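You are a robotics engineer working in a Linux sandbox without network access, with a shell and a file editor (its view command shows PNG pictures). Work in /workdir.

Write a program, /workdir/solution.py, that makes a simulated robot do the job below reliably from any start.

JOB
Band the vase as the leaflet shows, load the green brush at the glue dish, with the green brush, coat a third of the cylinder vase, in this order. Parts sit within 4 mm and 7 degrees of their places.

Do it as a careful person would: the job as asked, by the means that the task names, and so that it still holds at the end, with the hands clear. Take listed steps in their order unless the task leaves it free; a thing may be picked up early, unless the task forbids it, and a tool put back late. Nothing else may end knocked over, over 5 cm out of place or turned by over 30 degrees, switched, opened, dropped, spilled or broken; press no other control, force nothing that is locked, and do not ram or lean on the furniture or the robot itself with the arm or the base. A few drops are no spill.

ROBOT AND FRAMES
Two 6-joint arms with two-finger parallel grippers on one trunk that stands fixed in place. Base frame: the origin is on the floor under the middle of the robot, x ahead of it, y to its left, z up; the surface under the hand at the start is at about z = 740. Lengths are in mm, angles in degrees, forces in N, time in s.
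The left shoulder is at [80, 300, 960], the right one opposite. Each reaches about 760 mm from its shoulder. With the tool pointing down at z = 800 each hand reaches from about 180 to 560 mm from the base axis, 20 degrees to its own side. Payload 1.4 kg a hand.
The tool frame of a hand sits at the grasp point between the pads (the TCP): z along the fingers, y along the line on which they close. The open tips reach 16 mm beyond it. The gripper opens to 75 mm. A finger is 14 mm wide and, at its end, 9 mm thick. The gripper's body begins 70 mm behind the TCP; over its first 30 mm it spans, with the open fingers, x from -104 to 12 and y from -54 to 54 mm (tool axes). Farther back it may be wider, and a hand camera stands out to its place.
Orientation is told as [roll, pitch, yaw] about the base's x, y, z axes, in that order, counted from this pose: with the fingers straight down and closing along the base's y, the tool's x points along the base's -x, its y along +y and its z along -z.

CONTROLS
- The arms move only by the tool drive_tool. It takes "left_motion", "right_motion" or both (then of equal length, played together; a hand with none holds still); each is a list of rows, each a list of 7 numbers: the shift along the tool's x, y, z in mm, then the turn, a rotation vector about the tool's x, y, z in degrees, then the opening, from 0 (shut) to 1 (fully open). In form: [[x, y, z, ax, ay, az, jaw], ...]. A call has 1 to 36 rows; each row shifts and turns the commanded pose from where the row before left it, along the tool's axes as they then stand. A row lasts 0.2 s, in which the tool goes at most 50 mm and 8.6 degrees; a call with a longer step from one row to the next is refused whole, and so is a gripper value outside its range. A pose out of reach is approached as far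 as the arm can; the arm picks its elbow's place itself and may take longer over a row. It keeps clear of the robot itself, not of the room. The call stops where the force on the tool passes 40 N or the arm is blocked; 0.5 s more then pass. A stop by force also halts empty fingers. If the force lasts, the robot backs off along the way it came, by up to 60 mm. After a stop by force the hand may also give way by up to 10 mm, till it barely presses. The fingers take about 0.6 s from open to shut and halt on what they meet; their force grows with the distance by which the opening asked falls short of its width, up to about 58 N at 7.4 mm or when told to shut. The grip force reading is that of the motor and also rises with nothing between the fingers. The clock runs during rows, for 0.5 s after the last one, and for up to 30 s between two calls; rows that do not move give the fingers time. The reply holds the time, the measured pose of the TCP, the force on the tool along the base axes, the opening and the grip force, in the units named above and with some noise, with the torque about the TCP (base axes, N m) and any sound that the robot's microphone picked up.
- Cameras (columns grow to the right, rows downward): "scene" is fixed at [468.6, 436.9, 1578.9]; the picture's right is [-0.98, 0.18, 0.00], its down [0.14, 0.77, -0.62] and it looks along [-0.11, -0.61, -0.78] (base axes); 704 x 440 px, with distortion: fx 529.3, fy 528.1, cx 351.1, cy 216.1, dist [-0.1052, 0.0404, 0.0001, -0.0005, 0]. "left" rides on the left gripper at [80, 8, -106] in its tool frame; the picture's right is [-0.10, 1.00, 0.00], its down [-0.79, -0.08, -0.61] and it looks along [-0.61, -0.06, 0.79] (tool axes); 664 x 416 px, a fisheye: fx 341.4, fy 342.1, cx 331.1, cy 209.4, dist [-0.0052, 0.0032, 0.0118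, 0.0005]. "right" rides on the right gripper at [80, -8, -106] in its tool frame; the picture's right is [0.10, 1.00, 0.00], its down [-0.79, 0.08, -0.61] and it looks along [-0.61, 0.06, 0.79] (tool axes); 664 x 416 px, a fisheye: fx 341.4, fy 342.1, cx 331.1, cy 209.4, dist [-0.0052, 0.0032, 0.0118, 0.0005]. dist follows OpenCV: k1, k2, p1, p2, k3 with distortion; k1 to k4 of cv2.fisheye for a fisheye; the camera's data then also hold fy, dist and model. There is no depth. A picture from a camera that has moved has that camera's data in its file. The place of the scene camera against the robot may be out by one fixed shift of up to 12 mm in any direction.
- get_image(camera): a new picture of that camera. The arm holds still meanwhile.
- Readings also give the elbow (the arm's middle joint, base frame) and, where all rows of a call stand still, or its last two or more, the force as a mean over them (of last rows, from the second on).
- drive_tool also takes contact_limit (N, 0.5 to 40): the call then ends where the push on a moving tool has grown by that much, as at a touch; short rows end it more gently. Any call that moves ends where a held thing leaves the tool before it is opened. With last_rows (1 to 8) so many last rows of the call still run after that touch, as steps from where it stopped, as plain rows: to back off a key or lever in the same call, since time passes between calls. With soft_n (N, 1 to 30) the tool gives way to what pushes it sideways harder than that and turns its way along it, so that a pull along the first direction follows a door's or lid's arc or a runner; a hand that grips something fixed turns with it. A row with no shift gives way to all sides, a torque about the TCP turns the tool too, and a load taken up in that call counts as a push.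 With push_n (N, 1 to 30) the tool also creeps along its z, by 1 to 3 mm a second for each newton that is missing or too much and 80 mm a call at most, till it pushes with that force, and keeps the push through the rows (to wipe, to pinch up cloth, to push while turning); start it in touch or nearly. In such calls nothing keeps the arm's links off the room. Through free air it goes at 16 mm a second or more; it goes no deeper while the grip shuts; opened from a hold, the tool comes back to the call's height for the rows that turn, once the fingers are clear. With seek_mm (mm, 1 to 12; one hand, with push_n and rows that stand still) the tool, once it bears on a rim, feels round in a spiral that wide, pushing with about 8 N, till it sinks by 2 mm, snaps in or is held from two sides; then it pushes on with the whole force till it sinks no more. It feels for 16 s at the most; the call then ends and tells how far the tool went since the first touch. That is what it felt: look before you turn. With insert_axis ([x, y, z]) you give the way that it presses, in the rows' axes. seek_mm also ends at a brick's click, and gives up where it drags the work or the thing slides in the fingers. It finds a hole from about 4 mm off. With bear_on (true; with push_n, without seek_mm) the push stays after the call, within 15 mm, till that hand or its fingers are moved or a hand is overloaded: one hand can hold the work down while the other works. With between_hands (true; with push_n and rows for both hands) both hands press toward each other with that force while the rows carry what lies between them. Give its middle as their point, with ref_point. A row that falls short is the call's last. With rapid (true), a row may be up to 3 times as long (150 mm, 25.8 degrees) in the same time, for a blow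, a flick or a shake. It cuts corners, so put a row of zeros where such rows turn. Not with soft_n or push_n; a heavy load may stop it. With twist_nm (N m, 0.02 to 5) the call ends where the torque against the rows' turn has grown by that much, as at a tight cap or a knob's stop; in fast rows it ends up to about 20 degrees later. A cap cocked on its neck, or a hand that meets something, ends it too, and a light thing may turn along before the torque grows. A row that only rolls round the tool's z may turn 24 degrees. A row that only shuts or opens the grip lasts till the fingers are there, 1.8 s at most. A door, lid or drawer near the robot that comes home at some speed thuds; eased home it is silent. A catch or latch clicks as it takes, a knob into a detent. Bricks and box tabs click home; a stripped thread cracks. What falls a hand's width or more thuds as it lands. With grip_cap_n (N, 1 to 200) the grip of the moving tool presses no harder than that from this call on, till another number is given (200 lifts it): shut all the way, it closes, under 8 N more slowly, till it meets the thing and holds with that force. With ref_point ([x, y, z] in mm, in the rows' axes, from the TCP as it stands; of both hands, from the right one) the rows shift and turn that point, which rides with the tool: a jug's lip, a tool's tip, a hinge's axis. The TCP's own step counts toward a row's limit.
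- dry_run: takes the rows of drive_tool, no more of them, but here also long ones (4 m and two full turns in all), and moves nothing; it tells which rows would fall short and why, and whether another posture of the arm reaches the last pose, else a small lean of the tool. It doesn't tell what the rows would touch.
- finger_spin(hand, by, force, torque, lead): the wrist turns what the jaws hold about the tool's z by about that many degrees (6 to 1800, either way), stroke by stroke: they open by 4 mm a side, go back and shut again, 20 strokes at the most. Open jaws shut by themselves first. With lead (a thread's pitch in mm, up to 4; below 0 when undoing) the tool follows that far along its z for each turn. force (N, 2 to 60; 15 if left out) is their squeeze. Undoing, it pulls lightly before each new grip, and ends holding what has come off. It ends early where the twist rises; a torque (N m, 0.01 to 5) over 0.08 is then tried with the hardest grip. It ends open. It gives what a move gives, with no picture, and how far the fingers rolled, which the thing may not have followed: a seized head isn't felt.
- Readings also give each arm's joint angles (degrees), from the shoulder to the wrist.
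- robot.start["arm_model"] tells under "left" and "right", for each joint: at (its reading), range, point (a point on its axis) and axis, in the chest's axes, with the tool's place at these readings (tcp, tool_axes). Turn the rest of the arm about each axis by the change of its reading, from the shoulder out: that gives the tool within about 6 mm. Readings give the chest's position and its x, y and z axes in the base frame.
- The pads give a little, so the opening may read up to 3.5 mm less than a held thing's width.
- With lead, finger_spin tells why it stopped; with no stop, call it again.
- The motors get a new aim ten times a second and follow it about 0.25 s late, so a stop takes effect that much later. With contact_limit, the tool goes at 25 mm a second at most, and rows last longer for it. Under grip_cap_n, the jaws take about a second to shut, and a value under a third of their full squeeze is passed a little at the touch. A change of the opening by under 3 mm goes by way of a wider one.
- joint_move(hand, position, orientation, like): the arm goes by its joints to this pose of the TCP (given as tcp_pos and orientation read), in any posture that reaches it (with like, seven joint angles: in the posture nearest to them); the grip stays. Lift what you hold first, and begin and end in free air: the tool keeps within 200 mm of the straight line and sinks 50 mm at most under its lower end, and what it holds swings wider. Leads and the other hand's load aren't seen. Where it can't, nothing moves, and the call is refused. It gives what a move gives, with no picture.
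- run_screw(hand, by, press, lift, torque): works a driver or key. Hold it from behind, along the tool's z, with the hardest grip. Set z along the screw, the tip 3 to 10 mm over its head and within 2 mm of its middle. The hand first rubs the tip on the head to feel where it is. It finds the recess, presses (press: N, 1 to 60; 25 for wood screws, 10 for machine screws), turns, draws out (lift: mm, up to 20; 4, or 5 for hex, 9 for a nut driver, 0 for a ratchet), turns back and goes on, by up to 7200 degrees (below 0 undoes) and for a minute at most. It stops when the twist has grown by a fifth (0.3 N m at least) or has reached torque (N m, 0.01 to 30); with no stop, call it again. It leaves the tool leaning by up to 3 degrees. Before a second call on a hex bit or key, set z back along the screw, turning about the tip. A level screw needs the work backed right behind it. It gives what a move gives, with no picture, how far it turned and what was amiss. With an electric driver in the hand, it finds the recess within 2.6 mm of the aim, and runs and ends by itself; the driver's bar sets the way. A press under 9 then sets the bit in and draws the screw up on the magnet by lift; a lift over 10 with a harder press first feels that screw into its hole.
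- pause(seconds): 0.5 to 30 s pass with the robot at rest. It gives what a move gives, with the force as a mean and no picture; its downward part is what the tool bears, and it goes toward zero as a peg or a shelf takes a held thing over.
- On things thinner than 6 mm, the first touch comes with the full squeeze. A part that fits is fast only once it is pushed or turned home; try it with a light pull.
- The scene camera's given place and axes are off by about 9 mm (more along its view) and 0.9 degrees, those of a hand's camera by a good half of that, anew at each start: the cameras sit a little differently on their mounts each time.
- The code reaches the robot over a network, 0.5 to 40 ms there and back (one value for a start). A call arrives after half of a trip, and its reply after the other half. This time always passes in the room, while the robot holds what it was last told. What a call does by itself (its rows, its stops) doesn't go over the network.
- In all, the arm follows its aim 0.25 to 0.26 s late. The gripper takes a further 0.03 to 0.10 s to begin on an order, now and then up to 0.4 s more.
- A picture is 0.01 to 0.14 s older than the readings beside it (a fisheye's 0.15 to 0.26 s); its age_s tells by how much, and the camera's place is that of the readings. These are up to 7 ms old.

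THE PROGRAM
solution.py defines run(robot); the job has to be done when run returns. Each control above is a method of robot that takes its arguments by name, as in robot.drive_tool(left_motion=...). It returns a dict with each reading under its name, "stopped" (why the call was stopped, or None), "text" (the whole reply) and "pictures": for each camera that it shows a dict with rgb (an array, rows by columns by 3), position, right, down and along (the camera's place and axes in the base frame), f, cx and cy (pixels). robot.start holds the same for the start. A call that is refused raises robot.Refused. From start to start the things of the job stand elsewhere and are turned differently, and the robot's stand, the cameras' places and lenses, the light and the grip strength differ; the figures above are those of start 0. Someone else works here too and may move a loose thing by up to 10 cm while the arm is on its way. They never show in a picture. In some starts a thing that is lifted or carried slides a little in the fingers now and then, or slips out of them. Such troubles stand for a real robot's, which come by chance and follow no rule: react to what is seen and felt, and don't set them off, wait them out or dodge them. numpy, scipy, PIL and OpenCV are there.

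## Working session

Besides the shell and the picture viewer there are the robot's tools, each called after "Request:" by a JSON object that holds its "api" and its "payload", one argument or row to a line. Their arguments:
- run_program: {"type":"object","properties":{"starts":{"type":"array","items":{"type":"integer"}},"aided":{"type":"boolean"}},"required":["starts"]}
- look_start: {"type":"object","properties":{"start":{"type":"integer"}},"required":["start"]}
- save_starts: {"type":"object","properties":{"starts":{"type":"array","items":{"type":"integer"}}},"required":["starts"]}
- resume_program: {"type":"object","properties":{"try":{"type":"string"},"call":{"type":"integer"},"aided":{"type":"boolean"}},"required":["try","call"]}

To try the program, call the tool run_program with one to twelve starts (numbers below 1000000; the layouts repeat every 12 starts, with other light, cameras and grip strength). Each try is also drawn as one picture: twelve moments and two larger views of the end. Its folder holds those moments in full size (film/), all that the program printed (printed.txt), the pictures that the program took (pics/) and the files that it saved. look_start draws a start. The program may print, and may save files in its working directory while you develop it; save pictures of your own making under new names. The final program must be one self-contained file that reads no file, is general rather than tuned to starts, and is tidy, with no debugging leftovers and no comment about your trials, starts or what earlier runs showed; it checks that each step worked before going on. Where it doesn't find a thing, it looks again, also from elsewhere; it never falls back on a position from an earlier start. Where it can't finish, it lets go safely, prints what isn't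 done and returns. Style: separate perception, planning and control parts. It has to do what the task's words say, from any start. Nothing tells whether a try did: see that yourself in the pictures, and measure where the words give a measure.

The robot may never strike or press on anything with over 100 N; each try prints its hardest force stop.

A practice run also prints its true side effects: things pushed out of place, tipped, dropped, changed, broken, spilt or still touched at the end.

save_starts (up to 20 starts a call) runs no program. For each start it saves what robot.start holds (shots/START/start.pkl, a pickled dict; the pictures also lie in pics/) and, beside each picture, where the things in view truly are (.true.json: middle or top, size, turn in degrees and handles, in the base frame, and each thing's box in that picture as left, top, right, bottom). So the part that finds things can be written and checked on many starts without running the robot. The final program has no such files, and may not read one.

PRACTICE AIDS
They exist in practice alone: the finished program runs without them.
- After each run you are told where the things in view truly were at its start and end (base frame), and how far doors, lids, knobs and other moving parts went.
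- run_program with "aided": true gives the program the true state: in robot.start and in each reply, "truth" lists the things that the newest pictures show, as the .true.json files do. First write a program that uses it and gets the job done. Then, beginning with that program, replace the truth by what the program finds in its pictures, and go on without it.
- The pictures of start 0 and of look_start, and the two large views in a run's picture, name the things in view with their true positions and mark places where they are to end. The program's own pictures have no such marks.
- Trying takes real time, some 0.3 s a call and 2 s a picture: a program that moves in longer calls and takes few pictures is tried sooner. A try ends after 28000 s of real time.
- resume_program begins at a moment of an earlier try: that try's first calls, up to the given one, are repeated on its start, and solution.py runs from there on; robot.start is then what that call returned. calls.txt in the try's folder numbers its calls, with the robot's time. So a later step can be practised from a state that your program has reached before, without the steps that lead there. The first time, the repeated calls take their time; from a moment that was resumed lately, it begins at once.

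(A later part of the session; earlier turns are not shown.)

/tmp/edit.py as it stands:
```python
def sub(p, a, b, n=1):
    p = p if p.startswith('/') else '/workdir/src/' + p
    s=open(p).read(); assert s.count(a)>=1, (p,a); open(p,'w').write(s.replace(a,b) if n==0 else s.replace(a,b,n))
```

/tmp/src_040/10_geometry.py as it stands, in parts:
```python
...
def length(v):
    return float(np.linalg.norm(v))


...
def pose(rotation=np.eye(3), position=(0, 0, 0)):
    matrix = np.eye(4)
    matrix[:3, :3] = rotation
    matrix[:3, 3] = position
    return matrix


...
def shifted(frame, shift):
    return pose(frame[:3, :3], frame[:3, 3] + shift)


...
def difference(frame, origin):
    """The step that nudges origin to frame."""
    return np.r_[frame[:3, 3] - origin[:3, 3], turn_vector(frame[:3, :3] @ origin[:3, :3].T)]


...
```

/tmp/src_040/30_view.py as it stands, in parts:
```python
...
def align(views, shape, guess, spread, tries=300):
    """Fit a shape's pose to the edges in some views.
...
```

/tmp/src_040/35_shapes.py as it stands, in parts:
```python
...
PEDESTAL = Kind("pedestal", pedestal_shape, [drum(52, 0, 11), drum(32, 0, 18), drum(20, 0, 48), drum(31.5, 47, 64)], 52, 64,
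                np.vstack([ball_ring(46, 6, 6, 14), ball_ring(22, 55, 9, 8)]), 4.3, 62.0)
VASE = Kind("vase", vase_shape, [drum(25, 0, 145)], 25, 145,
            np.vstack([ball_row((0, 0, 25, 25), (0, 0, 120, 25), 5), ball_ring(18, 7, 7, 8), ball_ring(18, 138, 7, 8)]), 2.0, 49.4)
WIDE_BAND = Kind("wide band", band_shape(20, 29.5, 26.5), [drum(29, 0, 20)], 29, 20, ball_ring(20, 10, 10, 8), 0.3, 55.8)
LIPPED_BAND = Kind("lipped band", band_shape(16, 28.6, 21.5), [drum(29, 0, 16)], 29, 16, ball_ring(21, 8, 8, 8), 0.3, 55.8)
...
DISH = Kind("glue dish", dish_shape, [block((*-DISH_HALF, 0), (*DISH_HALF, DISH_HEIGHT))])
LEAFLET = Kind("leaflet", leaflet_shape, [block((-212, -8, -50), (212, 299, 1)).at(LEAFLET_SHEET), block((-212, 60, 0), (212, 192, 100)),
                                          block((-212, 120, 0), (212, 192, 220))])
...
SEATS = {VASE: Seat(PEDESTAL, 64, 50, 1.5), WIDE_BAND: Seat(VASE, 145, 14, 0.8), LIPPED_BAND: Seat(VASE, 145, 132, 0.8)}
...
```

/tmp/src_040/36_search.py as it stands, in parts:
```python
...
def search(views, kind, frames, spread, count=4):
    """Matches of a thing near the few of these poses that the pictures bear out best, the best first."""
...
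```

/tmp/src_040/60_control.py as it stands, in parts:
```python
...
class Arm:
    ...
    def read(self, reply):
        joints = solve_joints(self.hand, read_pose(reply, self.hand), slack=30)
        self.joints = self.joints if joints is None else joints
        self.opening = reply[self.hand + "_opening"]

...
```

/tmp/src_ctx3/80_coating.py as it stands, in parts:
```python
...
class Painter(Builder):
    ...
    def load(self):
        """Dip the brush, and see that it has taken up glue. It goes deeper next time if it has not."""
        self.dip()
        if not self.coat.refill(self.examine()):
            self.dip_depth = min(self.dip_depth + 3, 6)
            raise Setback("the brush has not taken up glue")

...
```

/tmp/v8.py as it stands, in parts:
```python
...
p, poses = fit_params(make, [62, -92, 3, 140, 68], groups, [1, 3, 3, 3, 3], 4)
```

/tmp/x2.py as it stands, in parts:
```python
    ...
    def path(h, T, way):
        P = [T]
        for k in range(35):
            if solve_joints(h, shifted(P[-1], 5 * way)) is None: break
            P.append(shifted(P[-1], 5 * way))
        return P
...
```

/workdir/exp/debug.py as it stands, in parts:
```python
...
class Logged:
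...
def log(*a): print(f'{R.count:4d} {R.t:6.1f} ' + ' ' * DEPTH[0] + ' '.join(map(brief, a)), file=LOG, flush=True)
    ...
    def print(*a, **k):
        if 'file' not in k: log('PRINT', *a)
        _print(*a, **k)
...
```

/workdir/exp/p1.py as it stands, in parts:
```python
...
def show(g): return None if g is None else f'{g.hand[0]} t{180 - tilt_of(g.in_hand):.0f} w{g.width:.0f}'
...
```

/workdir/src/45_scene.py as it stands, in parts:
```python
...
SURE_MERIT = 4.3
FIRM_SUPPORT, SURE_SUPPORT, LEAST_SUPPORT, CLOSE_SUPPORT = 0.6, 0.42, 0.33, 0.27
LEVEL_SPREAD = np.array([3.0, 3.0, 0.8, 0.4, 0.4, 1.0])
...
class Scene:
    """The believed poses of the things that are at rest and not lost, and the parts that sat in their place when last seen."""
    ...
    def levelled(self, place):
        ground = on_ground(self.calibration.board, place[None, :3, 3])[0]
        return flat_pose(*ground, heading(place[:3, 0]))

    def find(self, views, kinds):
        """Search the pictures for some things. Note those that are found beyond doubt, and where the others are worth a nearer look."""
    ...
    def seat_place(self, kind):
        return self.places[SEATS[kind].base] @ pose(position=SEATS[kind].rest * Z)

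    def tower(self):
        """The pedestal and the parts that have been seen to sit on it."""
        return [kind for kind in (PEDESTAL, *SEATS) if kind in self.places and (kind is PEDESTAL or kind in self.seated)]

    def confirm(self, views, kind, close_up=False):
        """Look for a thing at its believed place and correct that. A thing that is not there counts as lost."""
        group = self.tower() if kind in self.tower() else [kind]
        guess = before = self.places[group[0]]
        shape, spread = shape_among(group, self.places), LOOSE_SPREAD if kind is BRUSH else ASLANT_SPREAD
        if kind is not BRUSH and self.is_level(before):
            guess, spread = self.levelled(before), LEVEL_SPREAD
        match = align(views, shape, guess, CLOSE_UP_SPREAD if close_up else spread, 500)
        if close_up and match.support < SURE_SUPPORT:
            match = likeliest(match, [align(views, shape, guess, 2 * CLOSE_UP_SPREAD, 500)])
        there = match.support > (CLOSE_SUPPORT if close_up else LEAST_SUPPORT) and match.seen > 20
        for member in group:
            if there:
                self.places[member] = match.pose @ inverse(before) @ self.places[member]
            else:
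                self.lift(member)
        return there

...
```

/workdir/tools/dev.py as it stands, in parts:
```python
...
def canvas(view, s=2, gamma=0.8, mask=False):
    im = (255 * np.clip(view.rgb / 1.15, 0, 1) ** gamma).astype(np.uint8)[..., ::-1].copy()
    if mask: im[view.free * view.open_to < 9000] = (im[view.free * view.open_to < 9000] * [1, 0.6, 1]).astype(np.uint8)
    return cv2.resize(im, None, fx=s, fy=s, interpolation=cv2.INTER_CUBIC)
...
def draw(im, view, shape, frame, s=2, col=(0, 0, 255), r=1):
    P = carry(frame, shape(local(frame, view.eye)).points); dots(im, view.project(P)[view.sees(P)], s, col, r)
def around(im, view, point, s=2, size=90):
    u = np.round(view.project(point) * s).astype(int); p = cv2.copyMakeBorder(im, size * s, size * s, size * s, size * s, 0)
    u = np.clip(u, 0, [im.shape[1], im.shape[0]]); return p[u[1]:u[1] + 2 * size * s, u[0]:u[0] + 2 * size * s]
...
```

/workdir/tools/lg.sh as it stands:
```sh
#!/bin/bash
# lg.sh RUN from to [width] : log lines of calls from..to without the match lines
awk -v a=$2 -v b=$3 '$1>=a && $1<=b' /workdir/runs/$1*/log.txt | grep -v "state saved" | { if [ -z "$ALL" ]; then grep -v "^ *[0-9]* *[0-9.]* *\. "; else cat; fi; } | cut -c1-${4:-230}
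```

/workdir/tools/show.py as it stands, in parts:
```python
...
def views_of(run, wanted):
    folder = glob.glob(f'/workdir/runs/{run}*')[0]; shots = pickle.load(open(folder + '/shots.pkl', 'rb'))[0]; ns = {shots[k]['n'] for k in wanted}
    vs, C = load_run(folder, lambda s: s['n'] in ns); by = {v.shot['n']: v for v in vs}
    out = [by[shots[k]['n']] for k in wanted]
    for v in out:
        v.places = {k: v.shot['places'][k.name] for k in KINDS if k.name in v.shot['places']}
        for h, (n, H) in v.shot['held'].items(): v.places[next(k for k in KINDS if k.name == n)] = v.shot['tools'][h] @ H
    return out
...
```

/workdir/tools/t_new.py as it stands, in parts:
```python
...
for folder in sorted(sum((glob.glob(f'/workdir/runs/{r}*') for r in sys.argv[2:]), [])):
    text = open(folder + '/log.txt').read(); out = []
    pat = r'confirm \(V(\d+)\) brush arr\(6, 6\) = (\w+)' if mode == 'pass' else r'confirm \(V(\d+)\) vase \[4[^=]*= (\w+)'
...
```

```bash
cd /workdir; ALL=1 tools/lg.sh 040_start97 44 90 260 | grep -v "^ *[0-9]* *[0-9.]* *\(slide\|nudge\|grip\)" | sed -n 1,80p;  tools/lg.sh 040_start104 0 2000 200 | grep  -B8 "PRINT Setback in 'seat"
```

```text
  44  106.7  go right <275.0,-320.0,985.0 t0.0 y180> = None err [-0.54  1.03 -0.18  0.41 -0.1   0.08] q [ -4.   0. 105.  80.  92.  -8.]
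  44  106.7  plan_grasp = Grasp(left tilt45 [ 9.44  0.   13.44] off60 open75) cpu6.7
  44  106.7  > take wide band Grasp(left tilt45 [ 9.44  0.   13.44] off60 open75)
  44  106.7   > close_on wide band Grasp(left tilt45 [ 9.44  0.   13.44] off60 open75) function
  46  121.2    go left <279.3,-118.3,807.7 t45.2 y40> = None err [ 0.87 -0.94 -0.85 -0.16  0.45  0.06] q [-53.  51.  75.  50. 135.  85.]
  47  121.2    look left V19
  47  121.2    confirm (V19) wide band False = False None
  47  121.2 PRINT Setback in 'seat the wide band': the wide band is not where it was.
  47  121.2 > recover
  49  123.4  > back_out left
  50  126.4  > back_out right
  50  126.4 > locate
  52  130.7  look left V20
  53  134.4  go left <275.0,320.0,985.0 t0.0 y180> = None err [-1.41  0.14 -1.76  0.41  0.55  0.11] q [  4.  -3. 107.  76.  88.   3.]
  55  137.3  look right V21
  56  140.3  go right <275.0,-320.0,985.0 t0.0 y180> = None err [-1.43 -0.42 -0.99 -0.1   0.57 -0.  ] q [ -4.   1. 105.  80.  92.  -9.]
  57  140.3  look scene V22
  57  140.3   search = (M(<244.7,-147.6,749.1 t0.3 y0> s0.61 n320) M(<409.8,-230.2,742.6 t11.5 y0> s0.30 n273) M(<419.8,-244.5,741.4 t11.7 y0> s0.22 n275) M(<794.7,-281.3,737.5 t1.8 y-0> s0.19 n344)) cpu2.6
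  57  140.3   confirm (V20 V21 V22) wide band = True <244.7,-147.5,749.0 t0.1 y0>
  57  140.3  find (V20 V21 V22) (wide band) = None {leaflet:<569.9,-145.4,740.0 t0.0 y-135> brush:<366.5,15.6,772.9 t1.5 y-135> glue dish:<715.8,134.0,739.7 t0.6 y20> pedestal:<457.7,-74.3,749.3 t1.0 y0> lipped band:<411.0,-230.7,744.4 t12.6 y1> vase:<457.4,-7
  57  140.3 > put_away
  57  140.3 > seat wide band
  57  140.3  plan_grasp = Grasp(left tilt45 [11.56  0.   15.56] off60 open75) cpu7.9
  57  140.3  > take wide band Grasp(left tilt45 [11.56  0.   15.56] off60 open75)
  57  140.3   > close_on wide band Grasp(left tilt45 [11.56  0.   15.56] off60 open75) function
  59  158.9    go left <284.0,-124.9,810.5 t45.1 y30> = None err [ 2.04  1.28  0.5   0.36 -0.35  0.27] q [-53.  59.  59.  68. 134.  99.]
  60  158.9    look left V23
  60  158.9    confirm (V23) wide band False = False None
  60  158.9 PRINT Setback in 'seat the wide band': the wide band is not where it was.
  60  158.9 > recover
  62  161.1  > back_out left
  62  161.1  > back_out right
  62  161.1 > locate
  64  165.6  look left V24
  65  169.4  go left <275.0,320.0,985.0 t0.0 y180> = None err [-0.74 -1.62  0.64  0.14  0.13 -0.27] q [  3.  -3. 107.  76.  88.   3.]
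  67  172.3  look right V25
  68  175.2  go right <275.0,-320.0,985.0 t0.0 y180> = None err [-1.23 -0.36 -0.5  -0.13  0.06  0.03] q [ -4.   0. 105.  80.  92.  -9.]
  69  175.2  look scene V26
  69  175.2   search = (M(<244.7,-147.7,748.9 t0.4 y0> s0.59 n320) M(<411.5,-229.6,744.0 t9.7 y0> s0.30 n271) M(<448.9,-109.6,745.3 t6.6 y-0> s0.27 n286) M(<794.6,-279.9,738.9 t4.0 y-0> s0.19 n352)) cpu2.6
  69  175.2   confirm (V24 V25 V26) wide band = True <244.8,-147.6,748.9 t0.1 y0>
  69  175.2  find (V24 V25 V26) (wide band) = None {leaflet:<569.9,-145.4,740.0 t0.0 y-135> brush:<366.5,15.6,772.9 t1.5 y-135> glue dish:<715.8,134.0,739.7 t0.6 y20> pedestal:<457.7,-74.3,749.3 t1.0 y0> lipped band:<411.0,-230.7,744.4 t12.6 y1> vase:<457.4,-7
  69  175.2 > put_away
  69  175.2 > seat wide band
  69  175.2  plan_grasp = Grasp(left tilt35 [ 6.9   0.   15.56] off60 open75) cpu6.3
  69  175.2  > take wide band Grasp(left tilt35 [ 6.9   0.   15.56] off60 open75)
  69  175.2   > close_on wide band Grasp(left tilt35 [ 6.9   0.   15.56] off60 open75) function
  71  194.0    go left <280.3,-134.6,814.6 t35.1 y20> = None err [ 3.89 -1.2  -1.08 -0.45 -0.12  0.39] q [-57.  63.  47.  77. 124. 104.] cpu2.0
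  72  194.0    look left V27
  72  194.0    confirm (V27) wide band False = False None
  72  194.0 PRINT Setback in 'seat the wide band': the wide band is not where it was.
  72  194.0 > recover
  74  196.1  > back_out left
  74  196.1  > back_out right
  74  196.1 > put_away
  74  196.1 > locate
  76  200.6  look left V28
  77  204.6  go left <275.0,320.0,985.0 t0.0 y180> = None err [-3.65 -0.44  0.72  0.26  0.2  -0.15] q [  4.  -4. 107.  76.  88.   4.]
  79  207.4  look right V29
  80  210.4  go right <275.0,-320.0,985.0 t0.0 y180> = None err [-0.51 -1.5   0.42 -0.03  0.24  0.23] q [ -4.   1. 104.  80.  92.  -9.]
  81  210.4  look scene V30
  81  210.4   search = (M(<244.6,-147.6,749.1 t0.4 y0> s0.61 n320) M(<411.0,-228.6,744.3 t10.7 y1> s0.30 n269) M(<448.7,-109.4,745.3 t6.8 y-0> s0.27 n287) M(<794.3,-281.2,737.7 t1.3 y-0> s0.20 n344)) cpu2.0
  81  210.4   confirm (V28 V29 V30) wide band = True <244.7,-147.5,749.0 t0.1 y0>
  81  210.4  find (V28 V29 V30) (wide band) = None {leaflet:<569.9,-145.4,740.0 t0.0 y-135> brush:<366.5,15.6,772.9 t1.5 y-135> glue dish:<715.8,134.0,739.7 t0.6 y20> pedestal:<457.7,-74.3,749.3 t1.0 y0> lipped band:<411.0,-230.7,744.4 t12.6 y1> vase:<457.4,-7
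  81  210.4 > put_away
  81  210.4 > seat wide band
  81  210.4  plan_grasp = Grasp(right tilt15 [-8.92  0.   18.35] off60 open75) cpu7.2
  81  210.4  > take wide band Grasp(right tilt15 [-8.92  0.   18.35] off60 open75)
  81  210.4   > close_on wide band Grasp(right tilt15 [-8.92  0.   18.35] off60 open75) function
  83  224.5    go right <250.6,-137.3,827.0 t15.1 y-120> = None err [-2.15  0.76 -1.7  -0.18  0.38 -0.18] q [ 45.  31. 109.  60.  96. -19.]
  84  224.5    look right V31
  84  224.5    confirm (V31) wide band False = True <244.6,-146.3,748.6 t0.1 y0>
  86  226.3    look right V32
  86  226.3    confirm (V32) wide band False = True <244.7,-146.5,748.1 t0.2 y0>
  90  232.0   look right V33
  90  232.0    . (V33) wide band M(<246.1,-143.1,784.6 t0.4 y0> s0.60 n81)
  90  232.0   in_hand (V33) wide band <243.4,-147.6,804.6 t14.6 y-120> <-9.6,0.0,18.6 t15.3 y-119> (2.50 1.00 2.50 1.50 4.00 1.50) = <-10.1,0.0,18.0 t14.9 y-119>
  90  232.0   slip_between = [0.84 0.59]
  60  131.0  go right <275.0,-320.0,985.0 t0.0 y180> = None err [ 1.    0.15 -0.55 -0.39  0.14  0.03] q [ -4.  -1. 107.  79.  91.  -1.]
  60  131.0  plan_grasp = Grasp(right tilt25 [ 4.03  0.   17.22] off60 open75) cpu5.4
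  60  131.0  > take wide band Grasp(right tilt25 [ 4.03  0.   17.22] off60 open75)
  60  131.0   > close_on wide band Grasp(right tilt25 [ 4.03  0.   17.22] off60 open75) function
  61  137.3    grip Arm 75.00 = None 75.10
  62  140.4    go right <306.8,-181.2,820.3 t25.2 y-130> = None err [-2.26 -2.81 -0.3  -0.41  0.61 -0.24] q [ 23.   3. 143.  16.  79. -22.]
  63  140.4    look right V24
  63  140.4    confirm (V24) wide band False = False None
  63  140.4 PRINT Setback in 'seat the wide band': the wide band is not where it was.
```

```bash
cd /workdir; OMP_NUM_THREADS=1 python tools/show.py 040_start97 /tmp/a.png 2 120 19:wide 23:wide 27:wide 31:wide; OMP_NUM_THREADS=1 python tools/show.py 040_start104 /tmp/b.png 2 170 24:wide;
```

```text
(no output)
```

View /tmp/a.png

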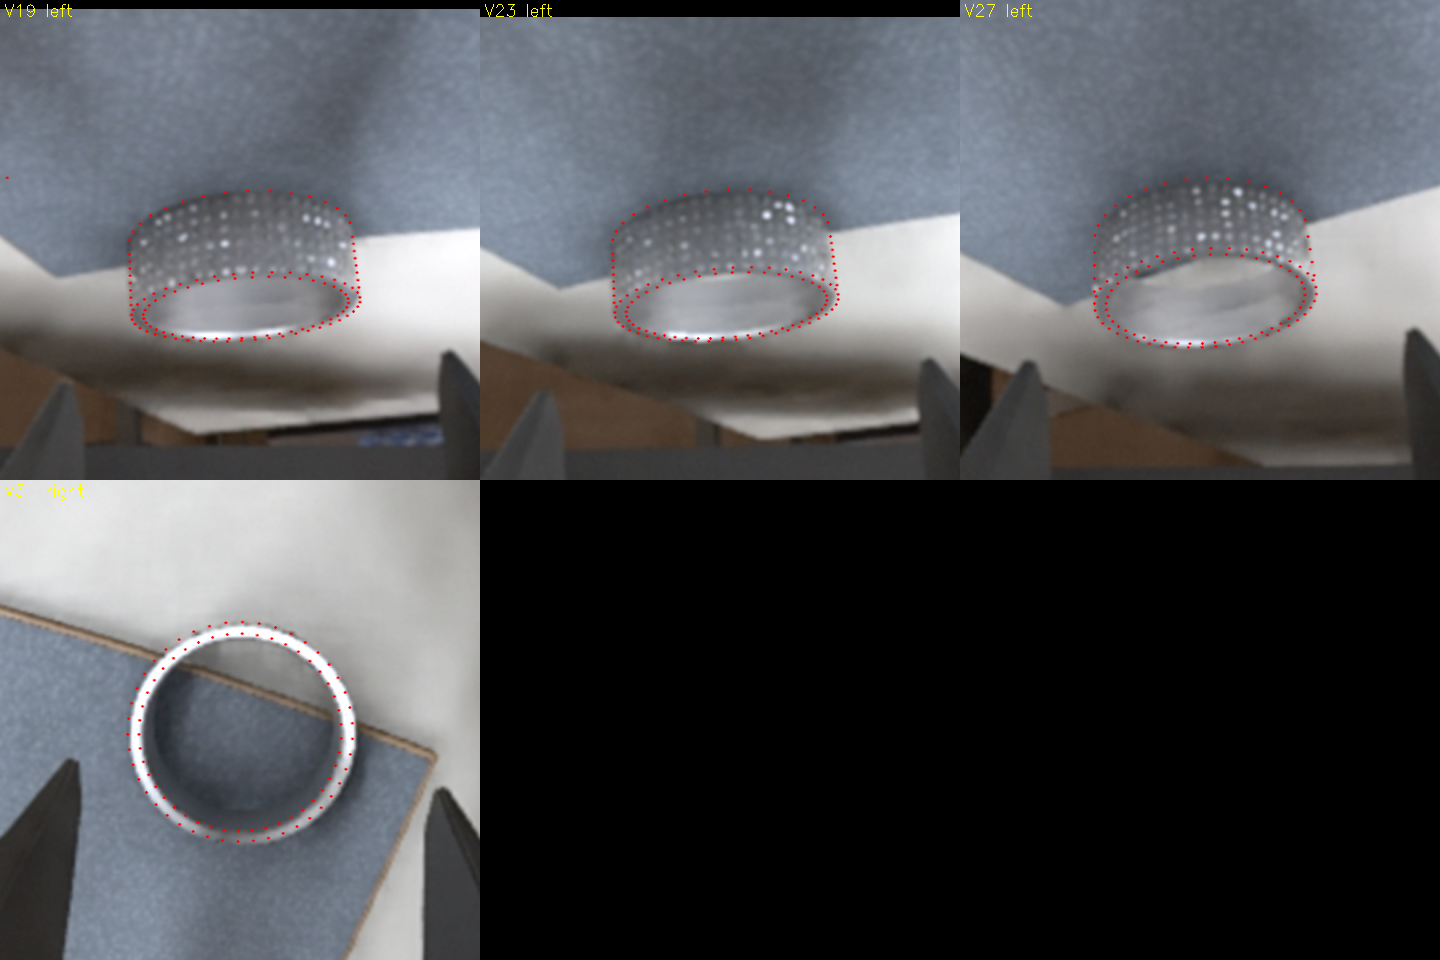

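View /tmp/b.png

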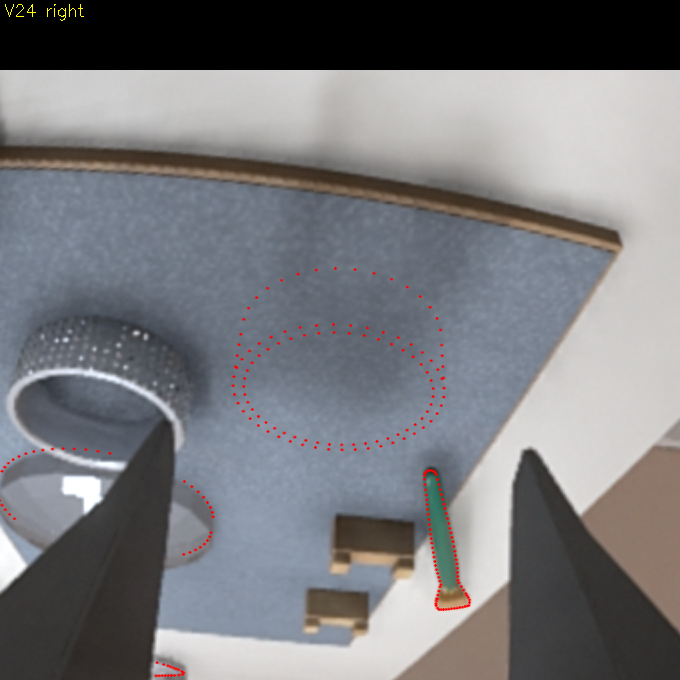

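```bash
cd /workdir; cat > /tmp/t1.py <<'EOF'
exec(open('/workdir/tools/show.py').read().split("if __name__")[0])
for run,ns in (('040_start97',[19,23,27,31]),('040_start104',[24])):
  for v in views_of(run,ns):
    S=Scene(); S.calibration=v.cal; g=S.levelled(v.places[WIDE_BAND])
    out=[]
    for d in ((0,0),(14,0),(0,14),(-14,0),(0,-14),(40,0),(0,40),(-40,0),(0,-40)):
        G=shifted(g,(*d,0)); m=align([v],WIDE_BAND.shape,G,LEVEL_SPREAD,500); out.append(f'{m.support:.2f}/{m.seen}({length(difference(m.pose,G)[:2]):.1f})')
    print(run,*out)
EOF
OMP_NUM_THREADS=1 python /tmp/t1.py; tools/lg.sh 040_start96 0 2000 220 | grep  -B12 -A6 "PRINT Setback"
```

```text
040_start97 0.28/120(1.7) 0.18/120(7.7) 0.11/120(3.4) 0.19/120(6.4) 0.22/120(8.1) 0.06/120(6.4) 0.08/120(4.1) 0.06/120(1.7) 0.13/76(8.3)
040_start97 0.28/120(0.7) 0.17/120(7.9) 0.14/120(4.3) 0.20/120(4.1) 0.13/120(5.1) 0.05/120(2.7) 0.07/120(3.5) 0.07/120(5.4) 0.06/120(3.6)
040_start97 0.27/112(0.6) 0.17/112(8.7) 0.09/112(4.9) 0.16/120(5.7) 0.10/112(2.2) 0.04/112(0.4) 0.05/112(1.9) 0.07/120(6.2) 0.05/116(4.3)
040_start97 0.87/88(1.2) 0.07/96(6.3) 0.11/96(2.4) 0.12/88(5.9) 0.12/88(8.8) 0.04/82(1.3) 0.05/112(4.4) 0.02/88(0.7) 0.01/88(1.5)
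040_start104 0.04/112(1.8) 0.05/112(2.8) 0.03/112(2.4) 0.03/112(0.8) 0.04/112(1.6) 0.05/99(1.8) 0.05/112(2.9) 0.08/112(2.5) 0.08/112(3.0)
 506 1156.9  in_hand (V141) brush <222.9,-151.9,1025.7 t46.3 y-178> <-15.5,0.4,65.3 t88.5 y179> (1.50 1.00 0.00 1.50 3.00 2.00) = <-16.4,0.3,65.4 t88.7 y178>
 507 1160.0  slide left (<263.6,-170.3,1004.9 t47.4 y-177> <267.5,-184.5,1005.2 t47.4 y-177>) 40 = None err [-2.7   2.74 -5.64  0.68  0.11 -0.34] q [-74.  30.  70.  45.  58. -58.]
 508 1161.5  slide left (<266.9,-186.9,1006.1 t47.4 y-177>) 40 = None err [-2.4   2.63 -7.14  1.24  0.47  0.04] q [-74.  31.  68.  47.  57. -59.]
 508 1161.5  PRESS 96.00 -36 30 120.00 sunk 1.35 z 111.61 az 109.67
 509 1164.5  slide left (<265.2,-187.9,928.6 t47.4 y-177>) 40 = None err [ -1.68   6.36 -13.05   1.79   0.44   0.2 ] q [-74.  32.  85.  29.  57. -59.]
 509 1164.5  PRESS 96.00 -36 30 42.00 sunk -1.90 z 27.77 az 108.59
 510 1167.1  slide left (<262.2,-170.2,926.9 t47.4 y-177> <223.1,-149.7,949.4 t47.4 y-177>) 70 = None err [-1.26  3.92 -5.7   0.9  -0.02  0.18] q [-78.  21.  95.  32.  54. -63.]
 510 1167.1 > brush_stripe
 512 1173.7  go left <493.1,-23.6,985.8 t59.6 y27> = None err [-0.81  4.47 -7.32  0.38  0.45  0.23] q [-23.  53.  39.  80. 151. 107.]
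 513 1173.7  look left V142
 513 1173.7  confirm (V142) vase True = True <416.2,-250.3,800.5 t0.3 y0>
 513 1173.7  in_hand (V142) brush <492.3,-19.1,978.5 t59.4 y28> <-16.4,0.3,65.4 t88.7 y178> (1.50 1.00 0.00 1.50 3.00 2.00) = <-16.8,-0.8,65.5 t88.0 y-179>
 513 1173.7 PRINT Setback in 'coat a third of the vase': the left hand cannot reach that far.
 513 1173.7 > recover
 515 1176.5  > back_out left
 515 1176.5  > back_out right
 515 1176.5 > examine
 516 1181.6  go left <436.7,46.5,892.5 t65.1 y170> = None err [-1.9   3.89 -8.58  0.56  0.67  0.15] q [-33.  14. 140. -38.  89. -11.]
 517 1181.6  look left V143
```

```bash
cd /workdir; python - <<'EOF'
exec(open('/workdir/tools/edit.py').read())
sub('45_scene.py', '''        there = match.support > (CLOSE_SUPPORT if close_up else LEAST_SUPPORT) and match.seen > 20
''', '''        unmoved_band = group[0] in (WIDE_BAND, LIPPED_BAND) and length(difference(match.pose, guess)[:3]) < 3
        there = match.support > (FAINT_SUPPORT if unmoved_band else CLOSE_SUPPORT if close_up else LEAST_SUPPORT) and match.seen > 20
''')
sub('45_scene.py', "FIRM_SUPPORT, SURE_SUPPORT, LEAST_SUPPORT, CLOSE_SUPPORT = 0.6, 0.42, 0.33, 0.27", "FIRM_SUPPORT, SURE_SUPPORT, LEAST_SUPPORT, CLOSE_SUPPORT, FAINT_SUPPORT = 0.6, 0.42, 0.33, 0.27, 0.23")
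EOF
tools/lg.sh 040_start100 100 2000 200 | grep -v "^ *[0-9]* *[0-9.]* *\(slide\|go\|nudge\|grip\|search\)" | grep -n "PRINT\|look\|find\|settle\|check_seat\|confirm" | sed -n 1,140p | cut -c1-170
```

```text
1: 101  241.4  look right V38
6: 103  246.1   look left V39
8: 103  246.1  confirm (V39) vase False = True <427.7,-255.8,799.1 t0.4 y0>
11: 104  246.1    look left V40
12: 105  246.1    look right V41
14: 107  248.6    look left V42
15: 108  248.6    look right V43
17: 112  259.2    look left V44
18: 113  259.2    look right V45
25: 118  269.0  look right V46
27: 120  271.8  look left V47
28: 120  271.8  check_seat (V46 V47) lipped band = True <427.1,-256.6,931.1 t0.4 y0>
31: 124  284.2   look right V48
32: 124  284.2   confirm (V48) brush False = True <294.9,-70.3,748.7 t43.5 y-121>
44: 127  314.9     look right V49
45: 127  314.9     confirm (V49) brush False = True <291.9,-70.2,749.3 t44.5 y-121>
46: 129  316.9     look right V50
47: 129  316.9     confirm (V50) brush False = True <293.5,-72.2,750.4 t44.8 y-121>
48: 134  323.8    look right V51
55: 136  331.1   look right V52
59: 140  338.3   look right V53
60: 140  338.3   confirm (V53) brush False = True <334.9,-92.9,774.0 t45.0 y-136>
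61: 140  338.3 PRINT Setback in 'take the brush': the brush had to be laid down to be taken in another way.
67: 145  347.2   look right V54
68: 145  347.2   confirm (V54) brush False = True <336.1,-91.5,774.0 t43.7 y-136>
73: 148  355.2     look right V55
74: 148  355.2     confirm (V55) brush False = True <335.9,-92.0,775.2 t41.9 y-136>
75: 150  357.2     look right V56
76: 150  357.2     confirm (V56) brush False = True <336.1,-91.9,774.2 t40.4 y-136>
77: 154  362.8    look right V57
81: 156  372.9   look right V58
83: 156  372.9 PRINT Setback in 'take the brush': the brush has shifted in the fingers.
90: 160  384.3   look right V59
92: 160  384.3 PRINT Setback in 'take the brush': the brush has shifted in the fingers.
101: 165  393.4    look right V60
106: 170  404.8    look right V61
107: 170  404.8    confirm (V61) brush False = False None
108: 170  404.8 PRINT Setback in 'free the hands': the brush is not where it was.
114: 177  418.6  look left V62
116: 180  424.8  look right V63
118: 182  427.9  look scene V64
122: 182  427.9   find_board = <356.0,-152.0,748.0 t0.0 y-130> cpu1.1
123: 182  427.9  settle_board Calibration (V62 V63 V64) = None <358.5,-154.2,748.0 t0.0 y-130> cpu1.4
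124: 182  427.9   confirm (V62 V63 V64) brush = True <325.9,-29.7,760.2 t27.5 y-117>
125: 182  427.9  find (V62 V63 V64) (brush) = None {leaflet:<533.7,-257.6,740.0 t0.0 y-135> glue dish:<631.0,34.7,739.3 t0.1 y158> pedestal:<427.9,-255.4,749.1 t0.4 y0> v
128: 184  439.6   look right V65
129: 184  439.6   confirm (V65) brush False = True <327.1,-29.5,755.4 t25.2 y-117>
141: 187  473.0     look right V66
142: 187  473.0     confirm (V66) brush False = True <325.6,-31.0,758.1 t25.2 y-117>
143: 189  474.9     look right V67
144: 189  474.9     confirm (V67) brush False = True <323.5,-31.6,760.7 t25.1 y-117>
145: 193  480.3    look right V68
152: 195  488.3   look right V69
156: 199  495.3   look right V70
157: 199  495.3   confirm (V70) brush False = True <305.3,-92.8,774.2 t23.7 y-130>
158: 199  495.3 PRINT Setback in 'take the brush': the brush had to be laid down to be taken in another way.
164: 204  503.6   look right V71
165: 204  503.6   confirm (V71) brush False = True <306.5,-91.6,771.0 t27.8 y-129>
170: 207  512.5     look right V72
171: 207  512.5     confirm (V72) brush False = True <305.4,-92.5,772.7 t27.9 y-130>
172: 209  514.5     look right V73
173: 209  514.5     confirm (V73) brush False = True <305.2,-93.0,772.9 t28.8 y-129>
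174: 213  519.9    look right V74
178: 215  528.9   look right V75
181: 218  533.9    look left V76
183: 218  533.9 PRINT Setback in 'take the brush': the brush has shifted in the fingers.
191: 224  547.8    look right V77
195: 228  555.3    look right V78
196: 228  555.3    confirm (V78) brush False = True <304.1,-93.1,773.9 t30.8 y-128>
199: 231  561.4   look right V79
200: 231  561.4   confirm (V79) brush False = True <305.0,-92.1,771.8 t32.8 y-128>
205: 234  571.5     look right V80
206: 234  571.5     confirm (V80) brush False = True <303.9,-93.5,774.0 t33.5 y-128>
207: 236  573.5     look right V81
208: 236  573.5     confirm (V81) brush False = True <303.8,-93.5,773.9 t35.9 y-128>
209: 240  579.1    look right V82
213: 242  589.7   look right V83
216: 245  596.1    look left V84
218: 247  599.1    look left V85
221: 253  613.6   look left V86
226: 255  620.5  look left V87
228: 257  624.1  look right V88
232: 259  627.8  look left V89
237: 261  633.5  look left V90
238: 261  633.5  confirm (V90) glue dish False = True <630.4,36.1,740.6 t0.5 y158>
240: 267  642.2  look left V91
241: 267  642.2  confirm (V91) glue dish = True <631.1,34.5,739.6 t0.3 y158>
244: 269  647.3   look left V92
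246: 271  650.9   look right V93
250: 273  655.6   look left V94
256: 275  664.2  look left V95
257: 275  664.2  confirm (V95) vase True = False None
258: 275  664.2 PRINT Setback in 'coat a third of the vase': the vase is not where it was.
264: 280  670.4  look left V96
265: 282  673.1  look right V97
266: 284  676.5  look right V98
267: 286  679.3  look scene V99
269: 286  679.3   confirm (V96 V97 V98 V99) pedestal = True <407.8,-242.4,747.5 t0.4 y0>
270: 286  679.3   check_seat (V97 V98) vase 0.33 = False <406.4,-243.0,804.7 t2.2 y0>
271: 286  679.3  find (V96 V97 V98 V99) (pedestal vase wide band lipped band) = None {leaflet:<533.7,-257.6,740.0 t0.0 y-135> glue dish:<631.1,34.5,739.6 t0.3 y158> pedes
272: 289  715.8  look right V100
273: 291  718.4  look right V101
274: 294  724.5  look left V102
275: 296  727.4  look left V103
276: 298  731.0  look scene V104
278: 298  731.0  find (V96 V97 V98 V99 V100 V101 V102 V103) (wide band lipped band) = None {leaflet:<533.7,-257.6,740.0 t0.0 y-135> glue dish:<631.1,34.5,739.6 t0.3 y158>
279: 300  747.6  look left V105
280: 302  750.5  look left V106
281: 305  756.2  look right V107
282: 307  758.8  look scene V108
284: 307  758.8  find (V96 V97 V98 V99 V100 V101 V102 V103) (wide band lipped band) = None {leaflet:<533.7,-257.6,740.0 t0.0 y-135> glue dish:<631.1,34.5,739.6 t0.3 y158>
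285: 309  784.9  look right V109
286: 312  794.4  look left V110
287: 314  799.0  look scene V111
289: 314  799.0  find (V96 V97 V98 V99 V100 V101 V102 V103) (wide band lipped band) = None {leaflet:<533.7,-257.6,740.0 t0.0 y-135> glue dish:<631.1,34.5,739.6 t0.3 y158>
290: 314  799.0 PRINT Setback in 'find the things': the wide band and the lipped band cannot be found.
295: 317  829.8  look left V112
296: 319  833.2  look right V113
297: 321  837.0  look right V114
298: 323  840.1  look scene V115
299: 323  840.1  find (V112 V113 V114 V115) (wide band lipped band) = None {leaflet:<533.7,-257.6,740.0 t0.0 y-135> glue dish:<631.1,34.5,739.6 t0.3 y158> pedestal:<407.8
300: 325  849.8  look right V116
301: 327  852.4  look right V117
302: 330  858.5  look left V118
303: 332  861.4  look left V119
304: 334  865.0  look scene V120
305: 334  865.0  find (V112 V113 V114 V115 V116 V117 V118 V119) (wide band lipped band) = None {leaflet:<533.7,-257.6,740.0 t0.0 y-135> glue dish:<631.1,34.5,739.6 t0.3 y
306: 336  883.6  look left V121
307: 338  886.5  look left V122
308: 341  892.1  look right V123
309: 343  895.0  look scene V124
310: 343  895.0  find (V112 V113 V114 V115 V116 V117 V118 V119) (wide band lipped band) = None {leaflet:<533.7,-257.6,740.0 t0.0 y-135> glue dish:<631.1,34.5,739.6 t0.3 y
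311: 345  923.8  look right V125
312: 348  933.3  look left V126
313: 350  937.9  look scene V127
314: 350  937.9  find (V112 V113 V114 V115 V116 V117 V118 V119) (wide band lipped band) = None {leaflet:<533.7,-257.6,740.0 t0.0 y-135> glue dish:<631.1,34.5,739.6 t0.3 y
315: 350  937.9 PRINT Setback in 'find the things': the wide band and the lipped band cannot be found.
352: 354  984.7    look left V128
356: 358  991.3    look left V129
357: 358  991.3    confirm (V129) brush False = False None
```

```bash
cd /workdir; cat > /tmp/t7.py <<'EOF'
exec(open('/workdir/tools/show.py').read().split("if __name__")[0])
import re
cases=[]
for folder in sorted(glob.glob('/workdir/runs/040_*')+glob.glob('/workdir/runs/038_*')):
    run=os.path.basename(folder); shots=pickle.load(open(folder+'/shots.pkl','rb'))[0]; n=0
    for line in open(folder+'/log.txt'):
        m=re.search(r' find \(([V\d ]+)\)',line)
        if m:
            ks=[int(x[1:]) for x in m.group(1).split()]
            if len(ks)<6 and ks[0]>40 and n<3: cases.append((run,ks)); n+=1
_cs=Scene.check_seat
for run,ks in cases[int(sys.argv[1])::2]:
    vs=views_of(run,ks); S=Scene(); S.calibration=vs[0].cal
    S.places={k:p for k,p in vs[0].places.items() if k in (LEAFLET,DISH)}; S.seated=set(SEATS)
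    was=vs[0].places
    S.find(vs,[PEDESTAL,VASE,WIDE_BAND,LIPPED_BAND])
    print(run,ks,'had',[k.name[:4] for k in was if k.radius],'tower',[k.name[:4] for k in S.tower()],{k.name[:4]:p[:3,3].round() for k,p in S.places.items() if k.radius and k not in S.tower()},flush=True)
EOF
(OMP_NUM_THREADS=1 python /tmp/t7.py 0 > /tmp/o0 2>&1 & OMP_NUM_THREADS=1 python /tmp/t7.py 1 > /tmp/o1 2>&1; wait); sort /tmp/o0 /tmp/o1
```

```text
038_start84 [157, 158] had [] tower ['pede', 'vase', 'wide', 'lipp'] {}
038_start86 [136, 137, 138] had ['pede', 'vase', 'wide', 'lipp'] tower [] {}
038_start86 [162, 163, 164] had ['pede', 'vase', 'wide', 'lipp'] tower [] {}
038_start86 [200, 201] had [] tower ['pede', 'vase'] {}
038_start88 [100, 101, 102] had ['pede', 'vase', 'lipp'] tower [] {}
038_start88 [107, 108, 109] had ['pede', 'vase', 'lipp'] tower [] {}
038_start88 [86, 87] had [] tower ['pede', 'vase', 'wide', 'lipp'] {}
038_start90 [65, 66] had [] tower ['pede', 'vase', 'wide', 'lipp'] {}
038_start92 [111, 112] had [] tower ['pede', 'vase', 'wide', 'lipp'] {}
038_start92 [122, 123] had [] tower ['pede', 'vase', 'wide', 'lipp'] {}
038_start92 [71, 72] had [] tower ['pede', 'vase', 'wide', 'lipp'] {}
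038_start94 [109, 110] had [] tower ['pede', 'vase', 'wide', 'lipp'] {}
040_start100 [112, 113, 114, 115] had ['pede', 'vase'] tower ['pede', 'vase', 'wide', 'lipp'] {}
040_start100 [62, 63, 64] had ['pede', 'vase', 'wide', 'lipp'] tower [] {}
040_start100 [96, 97, 98, 99] had [] tower ['pede', 'vase', 'wide', 'lipp'] {}
040_start107 [54, 55, 56] had ['pede', 'vase', 'wide', 'lipp'] tower ['pede', 'vase', 'wide', 'lipp'] {}
040_start97 [186, 187, 188] had ['pede', 'vase', 'wide', 'lipp'] tower ['pede', 'vase', 'wide', 'lipp'] {}
040_start97 [77, 78, 79] had ['pede', 'vase', 'wide', 'lipp'] tower ['pede', 'vase', 'wide', 'lipp'] {}
040_start97 [94, 95, 96] had ['pede', 'vase', 'wide', 'lipp'] tower ['pede', 'vase', 'wide', 'lipp'] {}
```

```bash
cd /workdir; cat > /tmp/t8.py <<'EOF'
exec(open('/workdir/tools/show.py').read().split("if __name__")[0])
_a=align_thing
def align_thing(views,kind,*a,**k):
    m=_a(views,kind,*a,**k); print(kind.name,[v.cam for v in views],m.pose[:3,3],round(m.support,2),m.seen); return m
vs=views_of('038_start86',[200,201]); S=Scene(); S.calibration=vs[0].cal
S.places={k:p for k,p in vs[0].places.items() if k in (LEAFLET,DISH)}; S.seated=set(SEATS)
S.find(vs,[PEDESTAL,VASE,WIDE_BAND,LIPPED_BAND]); print({k.name:p[:3,3] for k,p in S.places.items()})
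tiles=[]
for v in vs:
    im=canvas(v,2,mask=True)
    for k in SEATS: draw(im,v,k.shape,S.seat_place(k),2)
    tiles.append(around(im,v,S.places[VASE][:3,3]+60*Z,2,150))
cv2.imwrite('/tmp/a.png',np.hstack(tiles))
EOF
OMP_NUM_THREADS=1 python /tmp/t8.py; grep -n "V200\|V201\|V202\|V203" runs/038_start86/log.txt | cut -c1-200 | tail -32
```

```text
vase ['right', 'scene'] [527.82 -73.61 799.57] 0.57 56
wide band ['right', 'scene'] [526.39 -74.21 814.31] 0.3 216
lipped band ['right', 'scene'] [527.08 -72.72 931.69] 0.17 211
{'leaflet': array([693.61,  24.62, 740.  ]), 'glue dish': array([497.95, 261.18, 739.76]), 'pedestal': array([526.81, -73.62, 749.57]), 'vase': array([527.35, -73.68, 799.57])}
2198: 679 1546.3  look right V200
2200: 681 1549.0  look scene V201
2206: 681 1549.0   confirm (V200 V201) pedestal = True <526.6,-73.7,749.7 t0.7 y0>
2207: 681 1549.0    . (V200 V201) vase M(<527.5,-72.2,801.0 t3.3 y-0> s0.39 n166)
2208: 681 1549.0    . (V200 V201) vase M(<526.2,-73.8,804.0 t3.7 y-0> s0.37 n195)
2209: 681 1549.0    . (V200 V201) vase M(<527.1,-73.3,814.8 t3.8 y-0> s0.38 n230)
2210: 681 1549.0   check_seat (V200 V201) vase 0.42 = False None
2211: 681 1549.0  find (V200 V201) (pedestal vase wide band lipped band) = None {leaflet:<693.6,24.6,740.0 t0.0 y-86> glue dish:<498.0,261.2,739.8 t0.0 y72> pedestal:<526.6,-73.7,749.7 t0.7 y0>} cpu22
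2212: 683 1573.9  look right V202
2213: 685 1576.4  look right V203
2222: 690 1590.3    . (V200 V201 V202 V203 V204 V205) vase M(<526.9,-73.1,800.2 t2.9 y-0> s0.32 n490)
2223: 690 1590.3    . (V200 V201 V202 V203 V204 V205) vase M(<532.5,-70.5,804.5 t10.9 y-0> s0.40 n603)
2224: 690 1590.3    . (V200 V201 V202 V203 V204 V205) vase M(<530.8,-71.1,805.6 t11.9 y-1> s0.43 n709)
2225: 690 1590.3   check_seat (V200 V201 V202 V203 V204 V205) vase 0.42 = False <530.8,-71.1,805.6 t11.9 y-1> cpu1.5
2226: 690 1590.3  find (V200 V201 V202 V203 V204 V205) (vase wide band lipped band) = None {leaflet:<693.6,24.6,740.0 t0.0 y-86> glue dish:<498.0,261.2,739.8 t0.0 y72> pedestal:<526.6,-73.7,749.7 t0.7
2235: 699 1636.6  find (V200 V201 V202 V203 V204 V205 V206 V207) (wide band lipped band) = None {leaflet:<693.6,24.6,740.0 t0.0 y-86> glue dish:<498.0,261.2,739.8 t0.0 y72> pedestal:<526.6,-73.7,749.7
2244: 708 1677.8  find (V200 V201 V202 V203 V204 V205 V206 V207) (wide band lipped band) = None {leaflet:<693.6,24.6,740.0 t0.0 y-86> glue dish:<498.0,261.2,739.8 t0.0 y72> pedestal:<526.6,-73.7,749.7
```

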